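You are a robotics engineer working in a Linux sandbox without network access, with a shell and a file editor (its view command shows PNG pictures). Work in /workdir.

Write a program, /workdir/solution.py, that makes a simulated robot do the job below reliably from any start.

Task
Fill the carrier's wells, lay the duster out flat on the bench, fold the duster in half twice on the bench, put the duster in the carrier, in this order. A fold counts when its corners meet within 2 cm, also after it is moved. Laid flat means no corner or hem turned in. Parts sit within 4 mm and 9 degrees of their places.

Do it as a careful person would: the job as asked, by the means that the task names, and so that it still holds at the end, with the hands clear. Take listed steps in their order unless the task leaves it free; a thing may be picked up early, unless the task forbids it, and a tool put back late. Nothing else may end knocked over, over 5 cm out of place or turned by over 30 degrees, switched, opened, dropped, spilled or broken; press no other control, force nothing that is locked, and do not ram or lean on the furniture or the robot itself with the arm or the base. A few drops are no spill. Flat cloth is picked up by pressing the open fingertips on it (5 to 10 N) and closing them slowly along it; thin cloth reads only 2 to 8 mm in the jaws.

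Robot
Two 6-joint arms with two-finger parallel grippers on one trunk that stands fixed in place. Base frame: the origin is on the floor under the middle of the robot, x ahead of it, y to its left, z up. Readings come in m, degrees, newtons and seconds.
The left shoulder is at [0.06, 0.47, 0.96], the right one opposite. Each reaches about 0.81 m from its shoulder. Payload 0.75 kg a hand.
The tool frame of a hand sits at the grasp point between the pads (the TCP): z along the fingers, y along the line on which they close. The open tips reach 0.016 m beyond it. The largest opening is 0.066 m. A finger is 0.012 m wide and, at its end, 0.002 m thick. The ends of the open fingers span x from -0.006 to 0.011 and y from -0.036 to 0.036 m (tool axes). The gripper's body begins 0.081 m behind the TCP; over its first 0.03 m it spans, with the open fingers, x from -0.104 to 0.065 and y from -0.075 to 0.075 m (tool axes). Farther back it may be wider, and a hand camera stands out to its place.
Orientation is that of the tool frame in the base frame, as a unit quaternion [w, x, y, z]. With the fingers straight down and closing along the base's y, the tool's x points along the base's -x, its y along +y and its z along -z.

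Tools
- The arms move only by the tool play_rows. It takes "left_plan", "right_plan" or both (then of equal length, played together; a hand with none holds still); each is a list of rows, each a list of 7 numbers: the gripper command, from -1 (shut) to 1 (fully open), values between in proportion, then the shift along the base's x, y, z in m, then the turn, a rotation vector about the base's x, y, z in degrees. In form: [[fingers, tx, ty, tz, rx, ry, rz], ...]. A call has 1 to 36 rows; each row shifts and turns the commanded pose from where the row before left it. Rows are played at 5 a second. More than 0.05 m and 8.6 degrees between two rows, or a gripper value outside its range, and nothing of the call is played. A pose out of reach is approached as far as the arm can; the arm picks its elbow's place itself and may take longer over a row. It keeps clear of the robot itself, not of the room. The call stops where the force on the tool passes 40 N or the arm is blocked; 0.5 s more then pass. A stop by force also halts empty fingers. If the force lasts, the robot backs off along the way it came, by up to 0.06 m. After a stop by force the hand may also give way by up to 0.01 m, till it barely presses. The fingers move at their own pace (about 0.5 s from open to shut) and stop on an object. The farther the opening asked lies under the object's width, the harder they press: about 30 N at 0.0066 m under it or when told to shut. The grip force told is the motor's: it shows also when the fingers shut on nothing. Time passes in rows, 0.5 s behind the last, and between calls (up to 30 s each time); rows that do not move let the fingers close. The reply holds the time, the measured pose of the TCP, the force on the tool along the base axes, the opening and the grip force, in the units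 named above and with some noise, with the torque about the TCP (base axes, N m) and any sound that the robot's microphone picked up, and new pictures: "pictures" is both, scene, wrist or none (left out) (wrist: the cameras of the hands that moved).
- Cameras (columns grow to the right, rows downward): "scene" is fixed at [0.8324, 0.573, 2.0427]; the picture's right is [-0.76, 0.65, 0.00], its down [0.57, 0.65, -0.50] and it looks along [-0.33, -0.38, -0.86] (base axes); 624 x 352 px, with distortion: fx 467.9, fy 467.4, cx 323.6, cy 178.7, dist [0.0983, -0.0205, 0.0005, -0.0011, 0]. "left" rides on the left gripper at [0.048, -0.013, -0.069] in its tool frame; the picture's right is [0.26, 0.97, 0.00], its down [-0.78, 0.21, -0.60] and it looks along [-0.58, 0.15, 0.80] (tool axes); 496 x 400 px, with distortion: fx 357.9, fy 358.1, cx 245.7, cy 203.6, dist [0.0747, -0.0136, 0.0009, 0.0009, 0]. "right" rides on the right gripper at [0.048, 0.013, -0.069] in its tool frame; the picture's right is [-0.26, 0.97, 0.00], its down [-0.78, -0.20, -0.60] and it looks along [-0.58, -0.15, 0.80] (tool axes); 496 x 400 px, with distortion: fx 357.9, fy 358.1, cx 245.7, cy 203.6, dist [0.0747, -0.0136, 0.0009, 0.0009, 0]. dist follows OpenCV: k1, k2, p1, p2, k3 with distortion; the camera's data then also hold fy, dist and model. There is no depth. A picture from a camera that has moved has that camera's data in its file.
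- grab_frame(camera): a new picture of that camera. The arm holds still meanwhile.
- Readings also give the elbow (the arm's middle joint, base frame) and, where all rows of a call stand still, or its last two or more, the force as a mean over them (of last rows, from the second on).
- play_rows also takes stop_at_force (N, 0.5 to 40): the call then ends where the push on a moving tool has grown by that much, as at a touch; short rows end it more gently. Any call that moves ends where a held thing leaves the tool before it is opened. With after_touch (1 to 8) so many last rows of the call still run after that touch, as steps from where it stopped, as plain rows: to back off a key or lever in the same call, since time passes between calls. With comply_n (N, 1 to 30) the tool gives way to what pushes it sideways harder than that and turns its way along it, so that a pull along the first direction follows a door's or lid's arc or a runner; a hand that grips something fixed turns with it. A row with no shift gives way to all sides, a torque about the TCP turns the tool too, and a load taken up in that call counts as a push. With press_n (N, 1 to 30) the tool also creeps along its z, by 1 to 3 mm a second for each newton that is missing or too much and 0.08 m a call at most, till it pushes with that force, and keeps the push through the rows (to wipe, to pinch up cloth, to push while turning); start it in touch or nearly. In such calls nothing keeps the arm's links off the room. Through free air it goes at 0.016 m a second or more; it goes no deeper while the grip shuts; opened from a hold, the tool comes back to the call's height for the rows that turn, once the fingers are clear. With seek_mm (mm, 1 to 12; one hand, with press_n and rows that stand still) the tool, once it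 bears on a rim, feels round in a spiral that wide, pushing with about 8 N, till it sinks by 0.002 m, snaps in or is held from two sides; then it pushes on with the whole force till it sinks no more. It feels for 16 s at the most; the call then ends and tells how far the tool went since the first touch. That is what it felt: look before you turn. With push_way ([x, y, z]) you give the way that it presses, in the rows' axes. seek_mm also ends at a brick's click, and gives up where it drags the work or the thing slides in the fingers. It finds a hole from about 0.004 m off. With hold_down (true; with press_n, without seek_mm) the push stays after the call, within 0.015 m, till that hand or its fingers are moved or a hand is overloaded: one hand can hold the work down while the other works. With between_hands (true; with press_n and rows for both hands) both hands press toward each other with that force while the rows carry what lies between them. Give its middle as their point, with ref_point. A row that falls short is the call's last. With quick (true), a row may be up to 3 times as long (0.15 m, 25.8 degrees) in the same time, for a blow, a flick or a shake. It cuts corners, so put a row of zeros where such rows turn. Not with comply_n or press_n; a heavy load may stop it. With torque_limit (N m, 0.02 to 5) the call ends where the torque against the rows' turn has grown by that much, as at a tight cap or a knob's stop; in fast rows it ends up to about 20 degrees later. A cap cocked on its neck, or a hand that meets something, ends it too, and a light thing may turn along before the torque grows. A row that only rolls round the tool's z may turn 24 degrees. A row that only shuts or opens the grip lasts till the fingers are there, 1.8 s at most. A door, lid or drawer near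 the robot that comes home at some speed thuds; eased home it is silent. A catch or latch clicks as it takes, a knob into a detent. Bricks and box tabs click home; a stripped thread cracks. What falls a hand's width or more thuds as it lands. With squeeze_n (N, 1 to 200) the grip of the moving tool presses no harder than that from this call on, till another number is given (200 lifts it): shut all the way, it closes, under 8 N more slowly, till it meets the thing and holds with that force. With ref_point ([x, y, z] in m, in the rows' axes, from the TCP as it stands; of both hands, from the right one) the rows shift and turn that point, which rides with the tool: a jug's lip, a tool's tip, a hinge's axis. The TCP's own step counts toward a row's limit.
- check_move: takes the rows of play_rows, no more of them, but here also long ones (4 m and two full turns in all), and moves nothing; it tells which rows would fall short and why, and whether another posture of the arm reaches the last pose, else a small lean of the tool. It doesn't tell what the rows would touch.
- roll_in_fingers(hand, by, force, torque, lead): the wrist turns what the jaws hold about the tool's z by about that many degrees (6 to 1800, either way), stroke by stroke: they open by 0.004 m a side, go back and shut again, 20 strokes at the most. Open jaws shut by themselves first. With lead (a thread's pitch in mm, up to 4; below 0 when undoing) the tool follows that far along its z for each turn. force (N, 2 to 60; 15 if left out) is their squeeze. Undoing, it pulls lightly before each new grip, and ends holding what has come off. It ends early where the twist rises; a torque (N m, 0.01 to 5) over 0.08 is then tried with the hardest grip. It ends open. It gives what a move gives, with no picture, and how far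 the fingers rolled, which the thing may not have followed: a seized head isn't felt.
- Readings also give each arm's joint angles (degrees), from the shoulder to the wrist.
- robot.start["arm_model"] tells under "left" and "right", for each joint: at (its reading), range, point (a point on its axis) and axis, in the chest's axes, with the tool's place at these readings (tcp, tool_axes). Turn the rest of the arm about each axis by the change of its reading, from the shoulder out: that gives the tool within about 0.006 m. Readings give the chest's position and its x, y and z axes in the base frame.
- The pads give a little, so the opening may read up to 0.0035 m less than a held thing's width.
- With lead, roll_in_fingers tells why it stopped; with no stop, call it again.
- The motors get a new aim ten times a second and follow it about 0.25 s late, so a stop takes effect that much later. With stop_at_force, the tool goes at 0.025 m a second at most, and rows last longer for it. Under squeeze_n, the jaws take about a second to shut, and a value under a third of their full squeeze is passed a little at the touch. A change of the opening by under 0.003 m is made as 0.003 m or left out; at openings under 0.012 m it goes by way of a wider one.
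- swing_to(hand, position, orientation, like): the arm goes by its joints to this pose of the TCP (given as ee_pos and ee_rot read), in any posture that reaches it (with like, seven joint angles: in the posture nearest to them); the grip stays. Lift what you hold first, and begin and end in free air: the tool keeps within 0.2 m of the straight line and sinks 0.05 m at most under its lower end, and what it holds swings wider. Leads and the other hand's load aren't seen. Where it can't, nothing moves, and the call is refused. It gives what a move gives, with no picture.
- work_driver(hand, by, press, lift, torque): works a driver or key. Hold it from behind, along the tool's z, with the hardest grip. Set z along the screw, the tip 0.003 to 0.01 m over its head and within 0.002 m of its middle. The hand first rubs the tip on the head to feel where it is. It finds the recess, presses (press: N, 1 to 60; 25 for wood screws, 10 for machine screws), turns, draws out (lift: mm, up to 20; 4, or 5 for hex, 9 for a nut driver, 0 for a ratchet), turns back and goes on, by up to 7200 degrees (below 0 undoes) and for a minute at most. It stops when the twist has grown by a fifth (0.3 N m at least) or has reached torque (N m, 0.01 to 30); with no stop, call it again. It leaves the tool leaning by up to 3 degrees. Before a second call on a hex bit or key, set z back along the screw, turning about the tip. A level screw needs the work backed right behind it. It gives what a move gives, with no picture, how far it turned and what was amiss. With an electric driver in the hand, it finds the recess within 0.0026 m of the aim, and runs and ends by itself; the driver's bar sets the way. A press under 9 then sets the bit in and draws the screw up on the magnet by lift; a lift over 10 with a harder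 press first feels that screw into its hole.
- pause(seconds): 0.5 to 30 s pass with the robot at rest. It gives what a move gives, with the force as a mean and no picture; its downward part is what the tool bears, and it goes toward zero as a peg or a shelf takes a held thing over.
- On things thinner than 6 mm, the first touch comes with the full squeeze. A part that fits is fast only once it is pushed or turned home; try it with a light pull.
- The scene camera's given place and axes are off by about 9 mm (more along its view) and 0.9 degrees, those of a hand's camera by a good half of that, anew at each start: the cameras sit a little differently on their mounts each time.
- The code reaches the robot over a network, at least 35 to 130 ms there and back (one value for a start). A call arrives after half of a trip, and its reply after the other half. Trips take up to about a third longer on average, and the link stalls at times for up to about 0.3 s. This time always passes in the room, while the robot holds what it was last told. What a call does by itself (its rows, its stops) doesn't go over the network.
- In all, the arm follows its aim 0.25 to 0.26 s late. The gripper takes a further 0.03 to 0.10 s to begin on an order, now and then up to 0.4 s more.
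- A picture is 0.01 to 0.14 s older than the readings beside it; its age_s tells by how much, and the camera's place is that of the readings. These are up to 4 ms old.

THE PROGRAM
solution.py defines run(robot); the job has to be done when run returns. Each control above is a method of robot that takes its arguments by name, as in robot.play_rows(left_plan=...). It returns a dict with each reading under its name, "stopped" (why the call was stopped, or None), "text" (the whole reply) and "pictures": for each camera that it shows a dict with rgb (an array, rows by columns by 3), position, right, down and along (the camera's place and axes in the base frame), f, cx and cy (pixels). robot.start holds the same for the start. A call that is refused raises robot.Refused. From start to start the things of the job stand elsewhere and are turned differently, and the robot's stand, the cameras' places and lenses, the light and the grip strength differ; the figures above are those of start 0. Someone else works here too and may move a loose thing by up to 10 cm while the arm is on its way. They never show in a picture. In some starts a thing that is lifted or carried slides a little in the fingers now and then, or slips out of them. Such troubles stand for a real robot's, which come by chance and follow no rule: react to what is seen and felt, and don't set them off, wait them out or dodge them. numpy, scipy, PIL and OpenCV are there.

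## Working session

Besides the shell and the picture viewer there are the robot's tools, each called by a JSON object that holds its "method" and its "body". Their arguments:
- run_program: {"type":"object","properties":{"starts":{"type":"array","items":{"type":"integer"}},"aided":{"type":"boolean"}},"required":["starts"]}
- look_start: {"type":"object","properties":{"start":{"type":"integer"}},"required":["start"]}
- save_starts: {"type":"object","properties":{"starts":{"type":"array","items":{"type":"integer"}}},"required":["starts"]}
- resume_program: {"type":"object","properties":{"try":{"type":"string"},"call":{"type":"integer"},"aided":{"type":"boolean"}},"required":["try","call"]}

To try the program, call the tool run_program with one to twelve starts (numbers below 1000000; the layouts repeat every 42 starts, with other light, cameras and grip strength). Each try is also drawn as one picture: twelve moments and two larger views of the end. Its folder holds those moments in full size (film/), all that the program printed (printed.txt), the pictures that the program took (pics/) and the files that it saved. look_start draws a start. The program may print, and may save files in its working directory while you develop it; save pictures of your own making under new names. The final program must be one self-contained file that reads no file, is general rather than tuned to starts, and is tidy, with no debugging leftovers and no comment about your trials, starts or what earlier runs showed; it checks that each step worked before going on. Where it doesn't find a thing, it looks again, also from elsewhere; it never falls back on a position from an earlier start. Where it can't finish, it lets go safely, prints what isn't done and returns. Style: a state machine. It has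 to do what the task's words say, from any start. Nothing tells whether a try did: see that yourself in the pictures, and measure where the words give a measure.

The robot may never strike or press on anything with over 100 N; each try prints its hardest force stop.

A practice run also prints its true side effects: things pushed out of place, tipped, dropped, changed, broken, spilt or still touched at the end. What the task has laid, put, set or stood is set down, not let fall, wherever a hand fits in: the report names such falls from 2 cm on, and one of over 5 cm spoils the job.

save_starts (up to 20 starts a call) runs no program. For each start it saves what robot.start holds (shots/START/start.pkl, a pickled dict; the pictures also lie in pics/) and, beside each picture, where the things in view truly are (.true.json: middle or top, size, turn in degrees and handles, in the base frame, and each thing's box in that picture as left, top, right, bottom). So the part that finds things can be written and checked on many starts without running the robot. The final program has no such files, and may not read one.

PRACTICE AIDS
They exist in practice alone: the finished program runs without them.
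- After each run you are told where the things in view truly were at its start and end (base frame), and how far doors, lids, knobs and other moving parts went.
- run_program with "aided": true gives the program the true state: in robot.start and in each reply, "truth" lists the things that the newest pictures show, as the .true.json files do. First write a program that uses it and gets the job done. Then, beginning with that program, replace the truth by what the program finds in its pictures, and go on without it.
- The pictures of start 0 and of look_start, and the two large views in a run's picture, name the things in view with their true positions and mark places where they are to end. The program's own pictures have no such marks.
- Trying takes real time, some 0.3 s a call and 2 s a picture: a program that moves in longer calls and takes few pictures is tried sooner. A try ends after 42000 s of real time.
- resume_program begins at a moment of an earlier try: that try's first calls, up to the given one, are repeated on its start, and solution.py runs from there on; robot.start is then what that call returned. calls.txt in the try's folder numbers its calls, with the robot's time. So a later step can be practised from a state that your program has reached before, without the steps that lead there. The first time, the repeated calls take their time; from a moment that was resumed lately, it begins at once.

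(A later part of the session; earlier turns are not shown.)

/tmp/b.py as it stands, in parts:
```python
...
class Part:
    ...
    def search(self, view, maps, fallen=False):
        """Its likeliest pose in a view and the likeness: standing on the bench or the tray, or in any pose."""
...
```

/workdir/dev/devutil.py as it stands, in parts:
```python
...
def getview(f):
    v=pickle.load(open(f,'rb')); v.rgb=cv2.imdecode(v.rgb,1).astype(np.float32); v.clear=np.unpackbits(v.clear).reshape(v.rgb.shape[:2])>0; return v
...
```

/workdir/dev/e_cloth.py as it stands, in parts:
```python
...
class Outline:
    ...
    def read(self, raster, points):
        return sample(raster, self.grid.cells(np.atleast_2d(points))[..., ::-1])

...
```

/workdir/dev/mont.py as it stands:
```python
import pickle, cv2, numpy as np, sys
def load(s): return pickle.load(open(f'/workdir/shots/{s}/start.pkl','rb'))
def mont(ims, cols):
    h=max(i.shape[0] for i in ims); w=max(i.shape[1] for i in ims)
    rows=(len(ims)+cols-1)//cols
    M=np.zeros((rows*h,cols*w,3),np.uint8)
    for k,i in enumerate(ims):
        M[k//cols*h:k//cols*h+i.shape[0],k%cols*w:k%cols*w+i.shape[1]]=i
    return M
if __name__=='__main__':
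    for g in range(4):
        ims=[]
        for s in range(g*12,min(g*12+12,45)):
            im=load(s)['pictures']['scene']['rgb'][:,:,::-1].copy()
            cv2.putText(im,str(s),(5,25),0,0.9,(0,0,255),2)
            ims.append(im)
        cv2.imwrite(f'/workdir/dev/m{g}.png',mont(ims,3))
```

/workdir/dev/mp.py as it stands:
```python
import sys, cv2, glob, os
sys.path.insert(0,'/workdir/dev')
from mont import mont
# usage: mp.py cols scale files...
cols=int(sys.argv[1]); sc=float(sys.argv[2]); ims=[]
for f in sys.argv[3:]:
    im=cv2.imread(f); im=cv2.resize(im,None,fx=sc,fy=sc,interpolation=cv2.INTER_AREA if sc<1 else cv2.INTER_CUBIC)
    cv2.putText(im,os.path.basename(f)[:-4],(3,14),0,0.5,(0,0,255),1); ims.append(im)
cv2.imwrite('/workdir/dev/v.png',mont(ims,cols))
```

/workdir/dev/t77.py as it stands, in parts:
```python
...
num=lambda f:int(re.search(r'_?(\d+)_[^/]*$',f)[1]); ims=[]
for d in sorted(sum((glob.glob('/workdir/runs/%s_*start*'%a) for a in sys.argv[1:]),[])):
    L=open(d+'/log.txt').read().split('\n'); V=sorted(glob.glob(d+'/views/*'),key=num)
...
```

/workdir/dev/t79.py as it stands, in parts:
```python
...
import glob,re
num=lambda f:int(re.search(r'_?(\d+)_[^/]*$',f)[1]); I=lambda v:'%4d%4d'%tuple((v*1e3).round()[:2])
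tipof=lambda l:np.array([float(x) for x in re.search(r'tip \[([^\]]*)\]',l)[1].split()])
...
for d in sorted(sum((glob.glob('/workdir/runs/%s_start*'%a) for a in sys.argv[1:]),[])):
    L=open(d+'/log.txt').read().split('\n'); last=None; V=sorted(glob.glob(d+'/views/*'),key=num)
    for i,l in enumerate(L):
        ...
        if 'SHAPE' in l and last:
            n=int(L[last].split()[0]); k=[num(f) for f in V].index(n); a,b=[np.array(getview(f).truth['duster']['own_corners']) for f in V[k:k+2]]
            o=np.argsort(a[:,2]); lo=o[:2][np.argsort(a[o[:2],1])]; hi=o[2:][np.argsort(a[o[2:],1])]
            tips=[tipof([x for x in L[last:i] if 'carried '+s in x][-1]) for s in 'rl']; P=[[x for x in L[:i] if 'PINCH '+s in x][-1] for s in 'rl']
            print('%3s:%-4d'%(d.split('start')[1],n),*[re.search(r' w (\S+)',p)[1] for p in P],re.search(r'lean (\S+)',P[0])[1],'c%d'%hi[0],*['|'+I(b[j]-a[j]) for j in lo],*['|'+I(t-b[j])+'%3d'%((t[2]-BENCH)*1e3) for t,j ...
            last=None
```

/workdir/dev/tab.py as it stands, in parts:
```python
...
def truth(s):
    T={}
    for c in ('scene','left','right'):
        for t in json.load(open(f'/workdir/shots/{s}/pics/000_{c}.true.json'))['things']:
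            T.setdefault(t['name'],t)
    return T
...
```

View /workdir/dev/v.png

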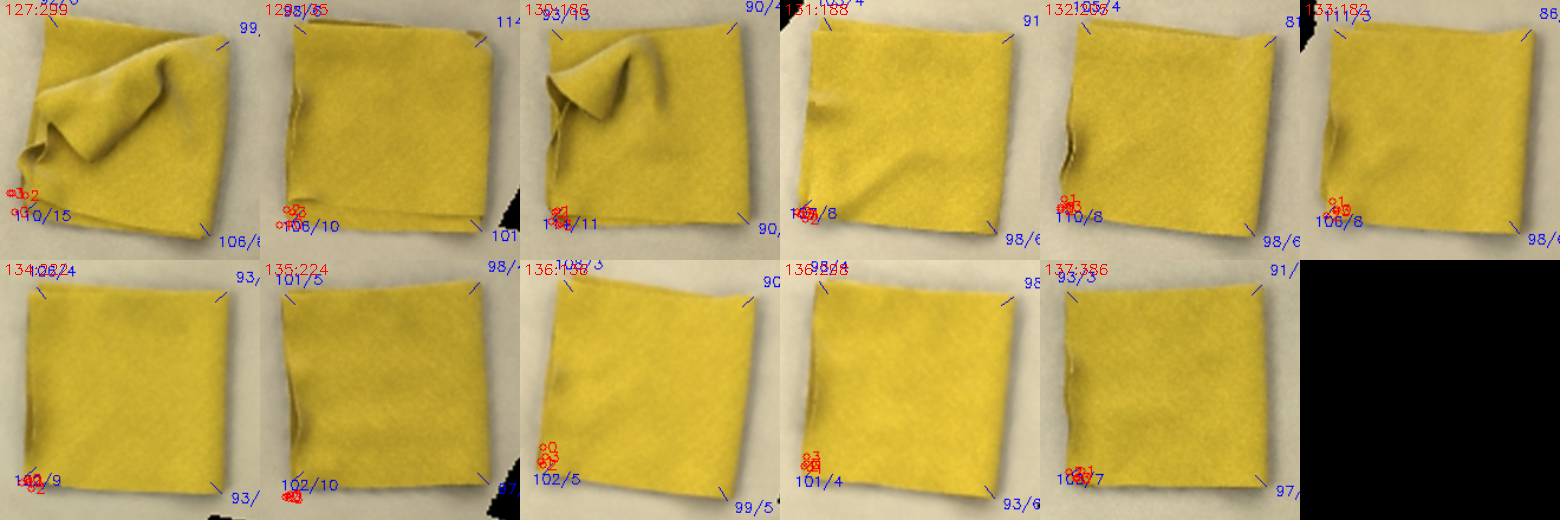

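```bash
cd /workdir/dev; cat > t81.py <<'EOF'
from devjob import *
import glob,re
num=lambda f:int(re.search(r'_?(\d+)_[^/]*$',f)[1]); ims=[]
for d in sorted(sum((glob.glob('/workdir/runs/%s_*start*'%a) for a in sys.argv[1:]),[])):
    L=open(d+'/log.txt').read().split('\n'); V={num(f):f for f in glob.glob(d+'/views/*')}
    for i,l in enumerate(L):
        if 'BEHIND' in l and int(l.split()[2])>15:
            n=int(l.split()[0]); a=getview(V[n]); im=cv2.resize(np.uint8(a.rgb[::-1,::-1,::-1]),(340,272),interpolation=cv2.INTER_AREA)
            c=np.array(a.truth['duster']['own_corners']); c=c[np.argsort(c[:,1])][:2]
            cv2.putText(im,d.split('start')[1]+' '+' '.join(l.split())+' z%d %d'%tuple((c[:,2]-BENCH)*1e3),(3,14),0,0.5,(0,0,255),1); ims.append(im)
ims+=[ims[0]*0]*(-len(ims)%4); cv2.imwrite('v.png',np.vstack([np.hstack(ims[i:i+4]) for i in range(0,len(ims),4)]))
EOF
python3 t81.py 217; sed -i "s/print('%3s:%-4d'%(d.split('start')\[1\],n),/print('%3s:%-4d'%(d.split('start')[1],n),*[x[-12:] for x in L[:i] if 'ONEPLY' in x][-1:],/" t79.py; python3 t79.py 217; for f in ../runs/217_*/log.txt; do awk '/ONEPLY/{printf "\n%s:",$3;on=1} /PINCH/&&on{printf " %s%s",$3,$NF} /HEMS/{on=0}' $f; done | sort | tr '\n' ';'
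```

```text
id        wR  wL held|seenR-true|seenL-true|movedR |movedL |tipR-low z|tipL-low z|topR    |topL
126:164  0.031 -0.001 1.5 1.2 3 c1 |  -4  -5 |  -9   3 |  13  22 14 |  16 -18 13 |   3   3  6 |   1   4  5 | low  276  53    4 334
127:282   0.036 0.003 2.0 1.7 3 c1 | -13  -2 |  -2   2 |  13  19 14 |  -7 -24 15 |  17   8  4 | -19  -3  7 | low  296  40   58 331
128:125  0.031 -0.001 2.0 1.3 3 c1 | -10  -2 |  -4   2 |  10  24 15 |   2 -20 14 |   0  12  9 |   5  -1 16 | low  288  26   33 334
129:118   0.036 0.003 2.5 2.1 3 c1 |  -2  -1 |  -1   0 |  12  21 23 |   6 -23 23 |  -1  13 17 |  -7   2  6 | low  340  -2   26 333
130:155  0.036 -0.001 2.0 2.3 3 c1 |  -1  -3 |  -9   1 |   8  29 14 |   9 -10 23 |  -3  14  1 |   3   2 18 | low  313   3   -9 335
130:275  0.036 -0.001 2.6 1.7 20 c2 |  -6  -3 |  -3   0 |   4  33 20 |   9 -14 16 | -14   8  7 |   2   0  6 | low  317  -4   -5 335
131:171  0.036 -0.001 2.1 1.3 2 c1 |  -3  -2 |  -6   2 |  13  25 22 |   3 -13 16 |  11  11  4 |   7   6 17 | low  291  13   30 328
132:188   0.036 0.003 1.9 1.9 3 c1 | -12  -6 |  -8   2 |  12  24 15 |   7 -18 15 |  10  11  4 |   0   3 11 | low  295  46   42 332
132:437   0.036 0.003 1.5 1.7 3 c2 |   7 -17 | -40  -8 |  -5  34 14 |  40  -2 14 |   1  12 10 |  34  13 10 | low  331  16  -55 327
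133:165  0.036 -0.001 1.7 2.0 3 c1 |  -3   0 | -10   3 |   8  22 16 |   6 -21 16 |  13  14  3 |   1  -3  5 | low  305  38   32 334
134:155   0.036 0.003 1.9 1.2 6 c1 |  -6   0 |  -3   1 |  18  20 16 |  10 -18 13 |   1   5  8 |   1   2  9 | low  306  49   25 331
134:388   0.031 0.003 1.9 1.2 4 c2 |  -2  -3 |  -6   2 |  18  23 12 |  10 -21 14 |  -1   8 10 |   1  -5  9 | low  301  51   17 340
135:144  0.036 -0.001 2.4 1.4 3 c1 |  -1  -1 |   0   1 |   8  31 23 |   9 -15 14 | -10  20  1 |  -6   6  9 | low  322 -18    4 334
135:207  0.036 -0.001 1.8 1.4 3 c2 |  -5  -7 |  -5  -2 |  15  25 15 |  19 -18 14 |  -2   6  6 |  -2  -1  3 | low  310   2  -10 336
136:119   0.036 0.003 1.8 2.2 3 c1 |  -3   0 |  -2   2 |   6  24 16 |  -5 -14 24 |  -2   9  5 |  10   0 22 | low  312  37   60 327
136:281  0.036 -0.001 1.8 1.8 3 c2 |  -2   1 |  -4   4 |   7  19 15 |   3 -22 16 |   1   6 13 |   7   0 10 | low  305  46   46 330
137:274  0.036 -0.001 1.9 1.9 3 c1 |  -2 -11 |  -5   2 |   4  34 14 |  -2 -11 15 |  -1  13  3 |  -3  -1 11 | low  332  26   28 332
137:371   0.031 0.003 1.9 1.5 3 c2 |  -6  -4 |   0   1 |   1  25 15 |   1 -15 16 |  -8  10 14 |   0   0  8 | low  320  10    3 334
;0.031: r1.5 l1.2;0.031: r1.9 l1.2;0.031: r1.9 l1.5;0.031: r1.9 l1.5;0.031: r2.0 l1.3;0.031: r2.1 l2.1;0.031: r2.2 l1.4;0.031: r2.2 l2.0;0.031: r2.4 l1.4;0.031: r2.7 lslipped l1.9;0.036: r1.5 l1.7;0.036: r1.7 l1.0 l3.1;0.036: r1.7 l2.0;0.036: r1.8 l1.4;0.036: r1.8 l1.8;0.036: r1.8 l2.2;0.036: r1.9 l1.2;0.036: r1.9 l1.5;0.036: r1.9 l1.9;0.036: r2.0 l1.4;0.036: r2.0 l1.7;0.036: r2.0 l2.3;0.036: r2.1 l1.3;0.036: r2.4 l1.0 l1.4;0.036: r2.5 l2.1;0.036: r2.6 l1.7;0.036: rslipped r1.9 l1.9;
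```

View /workdir/dev/v.png

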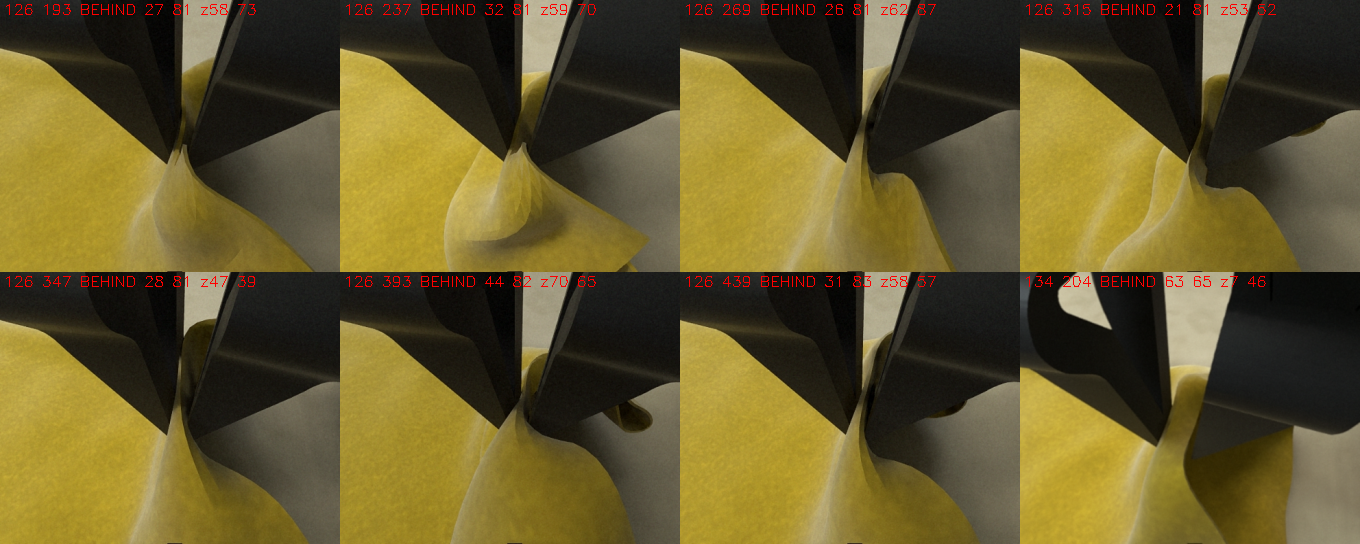

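```bash
cd /workdir/dev; R=../runs/217_start; for s in 127 132 133 137 134; do echo $s; grep -h "HEMS drawn\|HEMS hung\|CORNER\|fold_first:\|ONEPLY" ${R}$s/log.txt | awk '/ONEPLY/{on=1} on' | sed 's/array//g; s/ \+/ /g; s/CORNER right/R/; s/CORNER left/L/; s/\.//g' | awk '/HEMS hung/{printf "\n"} /ONEPLY/{next} {$1=""; printf "%s", $0}' | sed 's/ [RL] \[\]//g; s/HEMS //g' | cut -c1-260; done; python3 mp.py 5 0.65 ${R}128/top_0139* ${R}130/top_0287* ${R}132/top_0449* ${R}135/top_0156* ${R}137/top_0286* ${R}128/top_0164* ${R}130/top_0301* ${R}135/top_0172* ${R}137/top_0302* ${R}133/top_0241*
```

```text
127

 hung [239 345 379] [219 75 385] [262 15 109] [240 333 80] drawn [529 329 148] [511 52 154] [345 -13 7] [329 315 1] L [(([-24, -58]), 107)]
 hung [241 345 378] [221 73 378] [214 19 97] [251 334 79] drawn [526 328 147] [508 52 157] [345 -17 5] [327 312 1] L [(([-27, -63]), 112)] fold_first: the duster's lower half does not lie straight
 hung [234 347 383] [217 76 385] [241 7 105] [237 334 78] drawn [520 328 154] [504 51 151] [340 -14 4] [325 317 1] L [(([-26, -55]), 111)]
 hung [233 347 388] [217 74 379] [227 16 95] [232 342 81] drawn [522 329 155] [507 52 157] [345 -15 4] [332 314 1] L [(([-21, -59]), 115)] fold_first: the duster's lower half does not lie straight
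 hung [233 344 395] [219 78 385] [201 52 79] [262 370 98] drawn [522 329 167] [513 52 159] [310 43 4] [355 369 1] L [(([-3, -0]), 92)] R [(([-19, 18]), 97)]
132

 hung [243 344 390] [223 75 383] [263 23 107] [248 341 75] drawn [521 324 159] [501 46 152] [346 -9 16] [313 313 1] R [(([ 3, 57]), 130)] L [(([-36, -57]), 93)]
 hung [244 345 390] [227 74 382] [231 23 105] [232 339 75] drawn [521 325 158] [501 49 157] [344 -9 15] [320 314 1] R [(([ 1, 57]), 103)] L [(([-27, -58]), 107)] fold_first: the duster's lower half does not lie straight
 hung [241 341 402] [227 73 382] [203 68 83] [258 381 100] drawn [517 326 173] [508 47 156] [307 52 14] [344 375 1] L [(([-4, 14]), 88)] R [(([-22, 16]), 92)]
 hung [301 354 75] [249 55 122] [208 64 394] [257 342 403] drawn [298 331 1] [355 15 1] [486 39 157] [531 323 171] R [(([ 18, -14]), 109)] L [(([-48, -21]), 90)]
 hung [235 355 68] [224 50 115] [215 63 384] [258 344 400] drawn [298 327 1] [353 -2 1] [485 38 157] [534 324 171] L [(([-50, -38]), 86)] fold_first: the duster's lower half does not lie straight
 hung [243 301 394] [217 3 394] [191 -21 80] [227 308 77] drawn [509 286 165] [483 -13 167] [233 -19 -2] [257 311 -2]
 hung [251 366 74] [233 53 90] [220 71 393] [249 342 395] drawn [316 351 1] [324 33 6] [496 43 161] [527 323 167] R [(([1, 9]), 125)] L [(([-34, -19]), 92)]
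133

 hung [246 339 386] [233 70 391] [269 30 87] [266 359 95] drawn [526 324 156] [512 47 157] [308 39 8] [347 369 1] L [(([-1, 8]), 87)] R [(([-18, 4]), 94)]
 hung [285 403 121] [254 339 383] [220 65 399] [241 341 393] drawn [390 390 2] [535 322 153] [500 45 166] [522 324 164]
 hung [262 428 132] [253 339 384] [223 63 396] [239 342 395] drawn [395 396 2] [532 321 152] [500 44 168] [519 323 163] fold_first: the duster's lower half does not lie straight
 hung [265 402 145] [248 299 383] [218 27 388] [239 301 400] drawn [397 372 5] [514 285 152] [484 12 154] [505 287 169]
 hung [221 21 396] [264 233 381] [302 254 106] [234 234 378] drawn [482 6 159] [528 212 145] [371 230 5] [498 214 144]
137

 hung [222 339 388] [218 65 395] [184 64 94] [279 355 101] drawn [519 316 158] [509 39 157] [309 59 16] [359 373 1] L [(([ 8, 16]), 86)] R [(([-17, 31]), 111)]
 hung [226 339 392] [223 66 388] [200 73 90] [283 369 104] drawn [521 317 155] [511 39 156] [312 55 17] [355 370 1] L [(([ 5, 13]), 87)] R [(([-15, 26]), 111)] fold_first: the duster's lower half does not lie straight
 hung [225 337 387] [220 56 398] [208 50 94] [280 355 99] drawn [519 317 158] [513 33 167] [335 38 17] [364 356 1] L [(([14, -1]), 85)] R [(([ 8, 19]), 115)]
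 hung [241 357 79] [238 31 103] [198 63 400] [233 334 401] drawn [323 343 1] [325 14 1] [490 36 164] [528 315 173] R [(([-5, -9]), 93)] L [(([-24, -8]), 92)]
134

 hung [222 356 399] [199 89 393] [177 74 93] [231 383 94] drawn [505 349 171] [485 69 160] [312 49 8] [334 379 1] L [(([ 2, -6]), 91)] R [(([-2, 8]), 90)]
 hung [226 394 86] [214 60 83] [195 82 394] [233 360 402] drawn [298 371 1] [305 34 3] [481 67 163] [514 347 170] L [(([-36, -15]), 89)]
 hung [235 401 86] [218 69 82] [203 87 392] [233 364 403] drawn [324 389 1] [303 54 3] [481 66 162] [515 344 172] L [(([-11, 2]), 90)] R [(([-7, 5]), 91)]
```

View /workdir/dev/v.png

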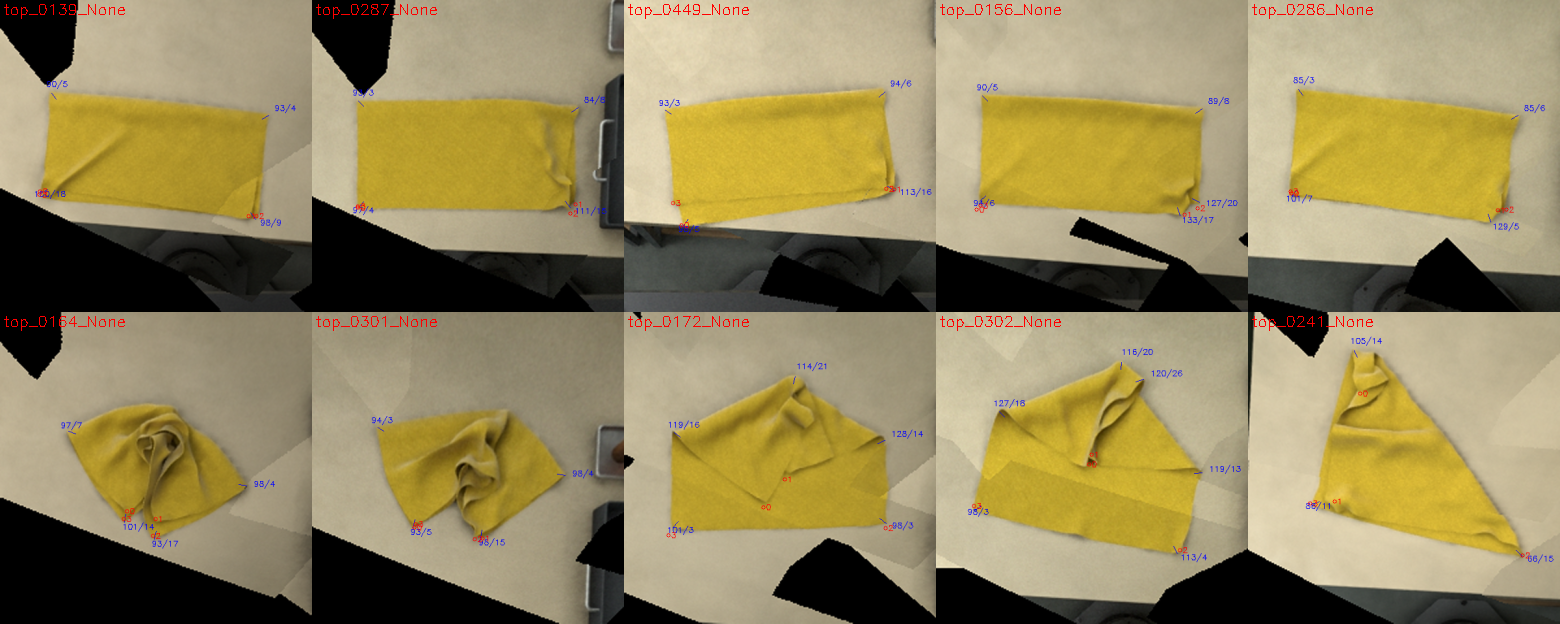

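```bash
cd /workdir/dev; cat > t82.py <<'EOF'
# peels: area before, widths, area after
import glob,re,sys
R=[]
for d in sorted(sum((glob.glob('/workdir/runs/%s_start*'%a) for a in sys.argv[1:]),[])):
    L=open(d+'/log.txt').read().split('\n')
    for i,l in enumerate(L):
        if 'STATE' in l and 'unfold' in l:
            a=[x for x in L[:i] if 'TRUE' in x][-1].split()[3]; seg=[]
            for x in L[i+1:]:
                seg.append(x)
                if 'STATE' in x: break
            t='\n'.join(seg)
            if 'CHOICE' in t or 'TRUE' not in t: continue
            R.append((a,d[14:17]+'_'+d.split('start')[1]+':'+seg[-1].split()[0],re.findall(r'PINCH.* w (\S+)',t),re.search(r'TRUE open (\S+)',t)[1]))
print(*['%s %s %s>%s;'%(a,n,','.join(w),b) for a,n,w,b in sorted(R)])
EOF
python3 t82.py 206 215 217; for r in 200 201 202 203 204 205 215 217; do echo $r $(cat ../runs/${r}_*/log.txt | grep -c "lie straight") $(cat ../runs/${r}_*/log.txt | grep -c "SPREAD 0"); done; R=../runs/217_start; python3 mp.py 6 0.55 ${R}127/top_0338* ${R}129/top_0176* ${R}131/top_0249* ${R}134/top_0278* ${R}135/top_0289* ${R}136/top_0341* ${R}127/top_0362* ${R}129/top_0198* ${R}131/top_0274* ${R}134/top_0294* ${R}135/top_0303* ${R}136/top_0365*; cp v.png v1.png;  python3 - <<'EOF'
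from devjob import *
import glob
F=[f for f in sorted(glob.glob('/workdir/runs/217_start127/views/*r.pkl')) if 128<int(f.split('/')[-1][:3])<146]
a=np.hstack([cv2.resize(np.uint8(getview(f).rgb[::-1,::-1,::-1]),(396,320)) for f in F[:4]]); b=cv2.imread('v1.png'); a=cv2.resize(a,(b.shape[1],320)); cv2.imwrite('v.png',np.vstack([b,a])); print(len(F))
EOF
```

```text
0.24 215_113:205 2.5>0.37; 0.25 206_103:352 1.9>0.41; 0.25 206_91:199 2.5>0.39; 0.25 215_110:213 2.7>0.38; 0.25 217_127:338 2.4>0.37; 0.26 206_108:246 2.4>0.42; 0.26 206_85:590 2.3>0.5; 0.26 206_86:548 0.0,3.3>0.35; 0.26 206_87:491 0.0,1.6>0.39; 0.26 206_98:174 2.4>0.38; 0.26 215_112:207 2.2>0.38; 0.26 215_115:274 2.3>0.39; 0.26 215_118:325 1.5>0.39; 0.26 215_119:320 2.5>0.4; 0.26 217_129:176 1.7>0.37; 0.26 217_130:227 2.0>0.4; 0.26 217_133:225 2.4>0.41; 0.26 217_135:289 0.0,0.0,3.2>0.35; 0.26 217_137:429 1.9>0.36; 0.27 206_108:565 1.8>0.41; 0.27 206_85:381 2.5>0.43; 0.27 206_86:271 1.8>0.39; 0.27 206_87:467 0.0,0.0,0.0>0.26; 0.27 206_89:680 1.7>0.42; 0.27 206_94:181 2.4>0.41; 0.27 206_95:239 1.7>0.41; 0.27 206_98:437 2.3>0.44; 0.27 215_116:246 2.5>0.4; 0.27 215_120:182 2.2>0.38; 0.27 217_131:249 0.0,0.0,3.7>0.3; 0.27 217_132:250 1.9>0.39; 0.27 217_134:278 0.0,1.9>0.37; 0.27 217_136:189 0.0,1.4>0.36; 0.27 217_136:341 2.2>0.36; 0.28 215_119:213 2.7>0.42; 0.28 215_121:212 2.2>0.42; 0.29 206_87:179 2.2>0.44; 0.35 206_86:572 0.0,2.5>0.36; 0.35 206_95:265 8.9>0.26; 0.35 206_98:212 0.0,3.9>0.24; 0.35 217_130:325 0.0,5.0>0.44; 0.35 217_135:303 2.1>0.22; 0.36 217_136:205 2.2>0.46; 0.36 217_136:365 0.0,2.9>0.39; 0.37 206_94:217 0.7,2.9>0.27; 0.37 215_113:219 2.5>0.46; 0.37 217_127:362 0.0,2.7>0.38; 0.37 217_129:198 0.0,3.4>0.33; 0.37 217_134:294 2.2>0.42; 0.38 206_98:188 2.7>0.35; 0.38 215_110:237 0.0,5.7>0.32; 0.38 215_112:221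 2.4>0.46; 0.38 215_120:198 2.5>0.45; 0.39 206_108:593 6.7>0.27; 0.39 206_86:297 0.0,3.4>0.41; 0.39 206_87:514 0.0,2.9>0.27; 0.39 206_91:213 2.2>0.44; 0.39 215_115:288 2.0>0.47; 0.39 217_132:266 2.6>0.46; 0.4 215_116:270 0.0,4.0>0.32; 0.4 217_130:241 2.3>0.48; 0.41 206_103:376 0.0,3.2>0.42; 0.41 206_108:579 1.6>0.39; 0.41 206_86:319 0.0,2.7>0.26; 0.41 206_94:195 2.4>0.37; 0.41 206_95:253 7.9>0.35; 0.41 217_133:241 7.8>0.48; 0.42 206_103:388 2.2>0.2; 0.42 206_108:260 3.5>0.45; 0.42 215_119:227 2.7>0.49; 0.42 215_121:226 2.4>0.5; 0.43 206_85:395 7.4>0.44; 0.44 206_85:419 0.0,1.8>0.54; 0.44 206_87:203 0.0,4.2>0.33; 0.44 206_91:225 2.2>0.27; 0.44 206_98:451 2.3>0.46; 0.45 206_108:286 0.0,2.9>0.5; 0.46 206_98:465 2.2>0.26; 0.5 206_85:606 2.2>0.58; 0.51 206_105:196 2.2>0.6; 0.51 206_95:150 10.1>0.66; 0.51 215_111:297 1.8>0.55; 0.51 215_114:301 6.8>0.63; 0.51 217_128:164 0.0,3.3>0.32; 0.51 217_130:301 3.6>0.35; 0.51 217_135:172 2.4>0.56; 0.51 217_137:302 1.9>0.61; 0.52 215_117:165 0.0,3.6>0.34; 0.58 206_85:618 2.3>0.26;
200 0 0
201 0 0
202 0 0
203 0 5
204 0 0
205 3 15
215 1 24
217 6 30
3
```

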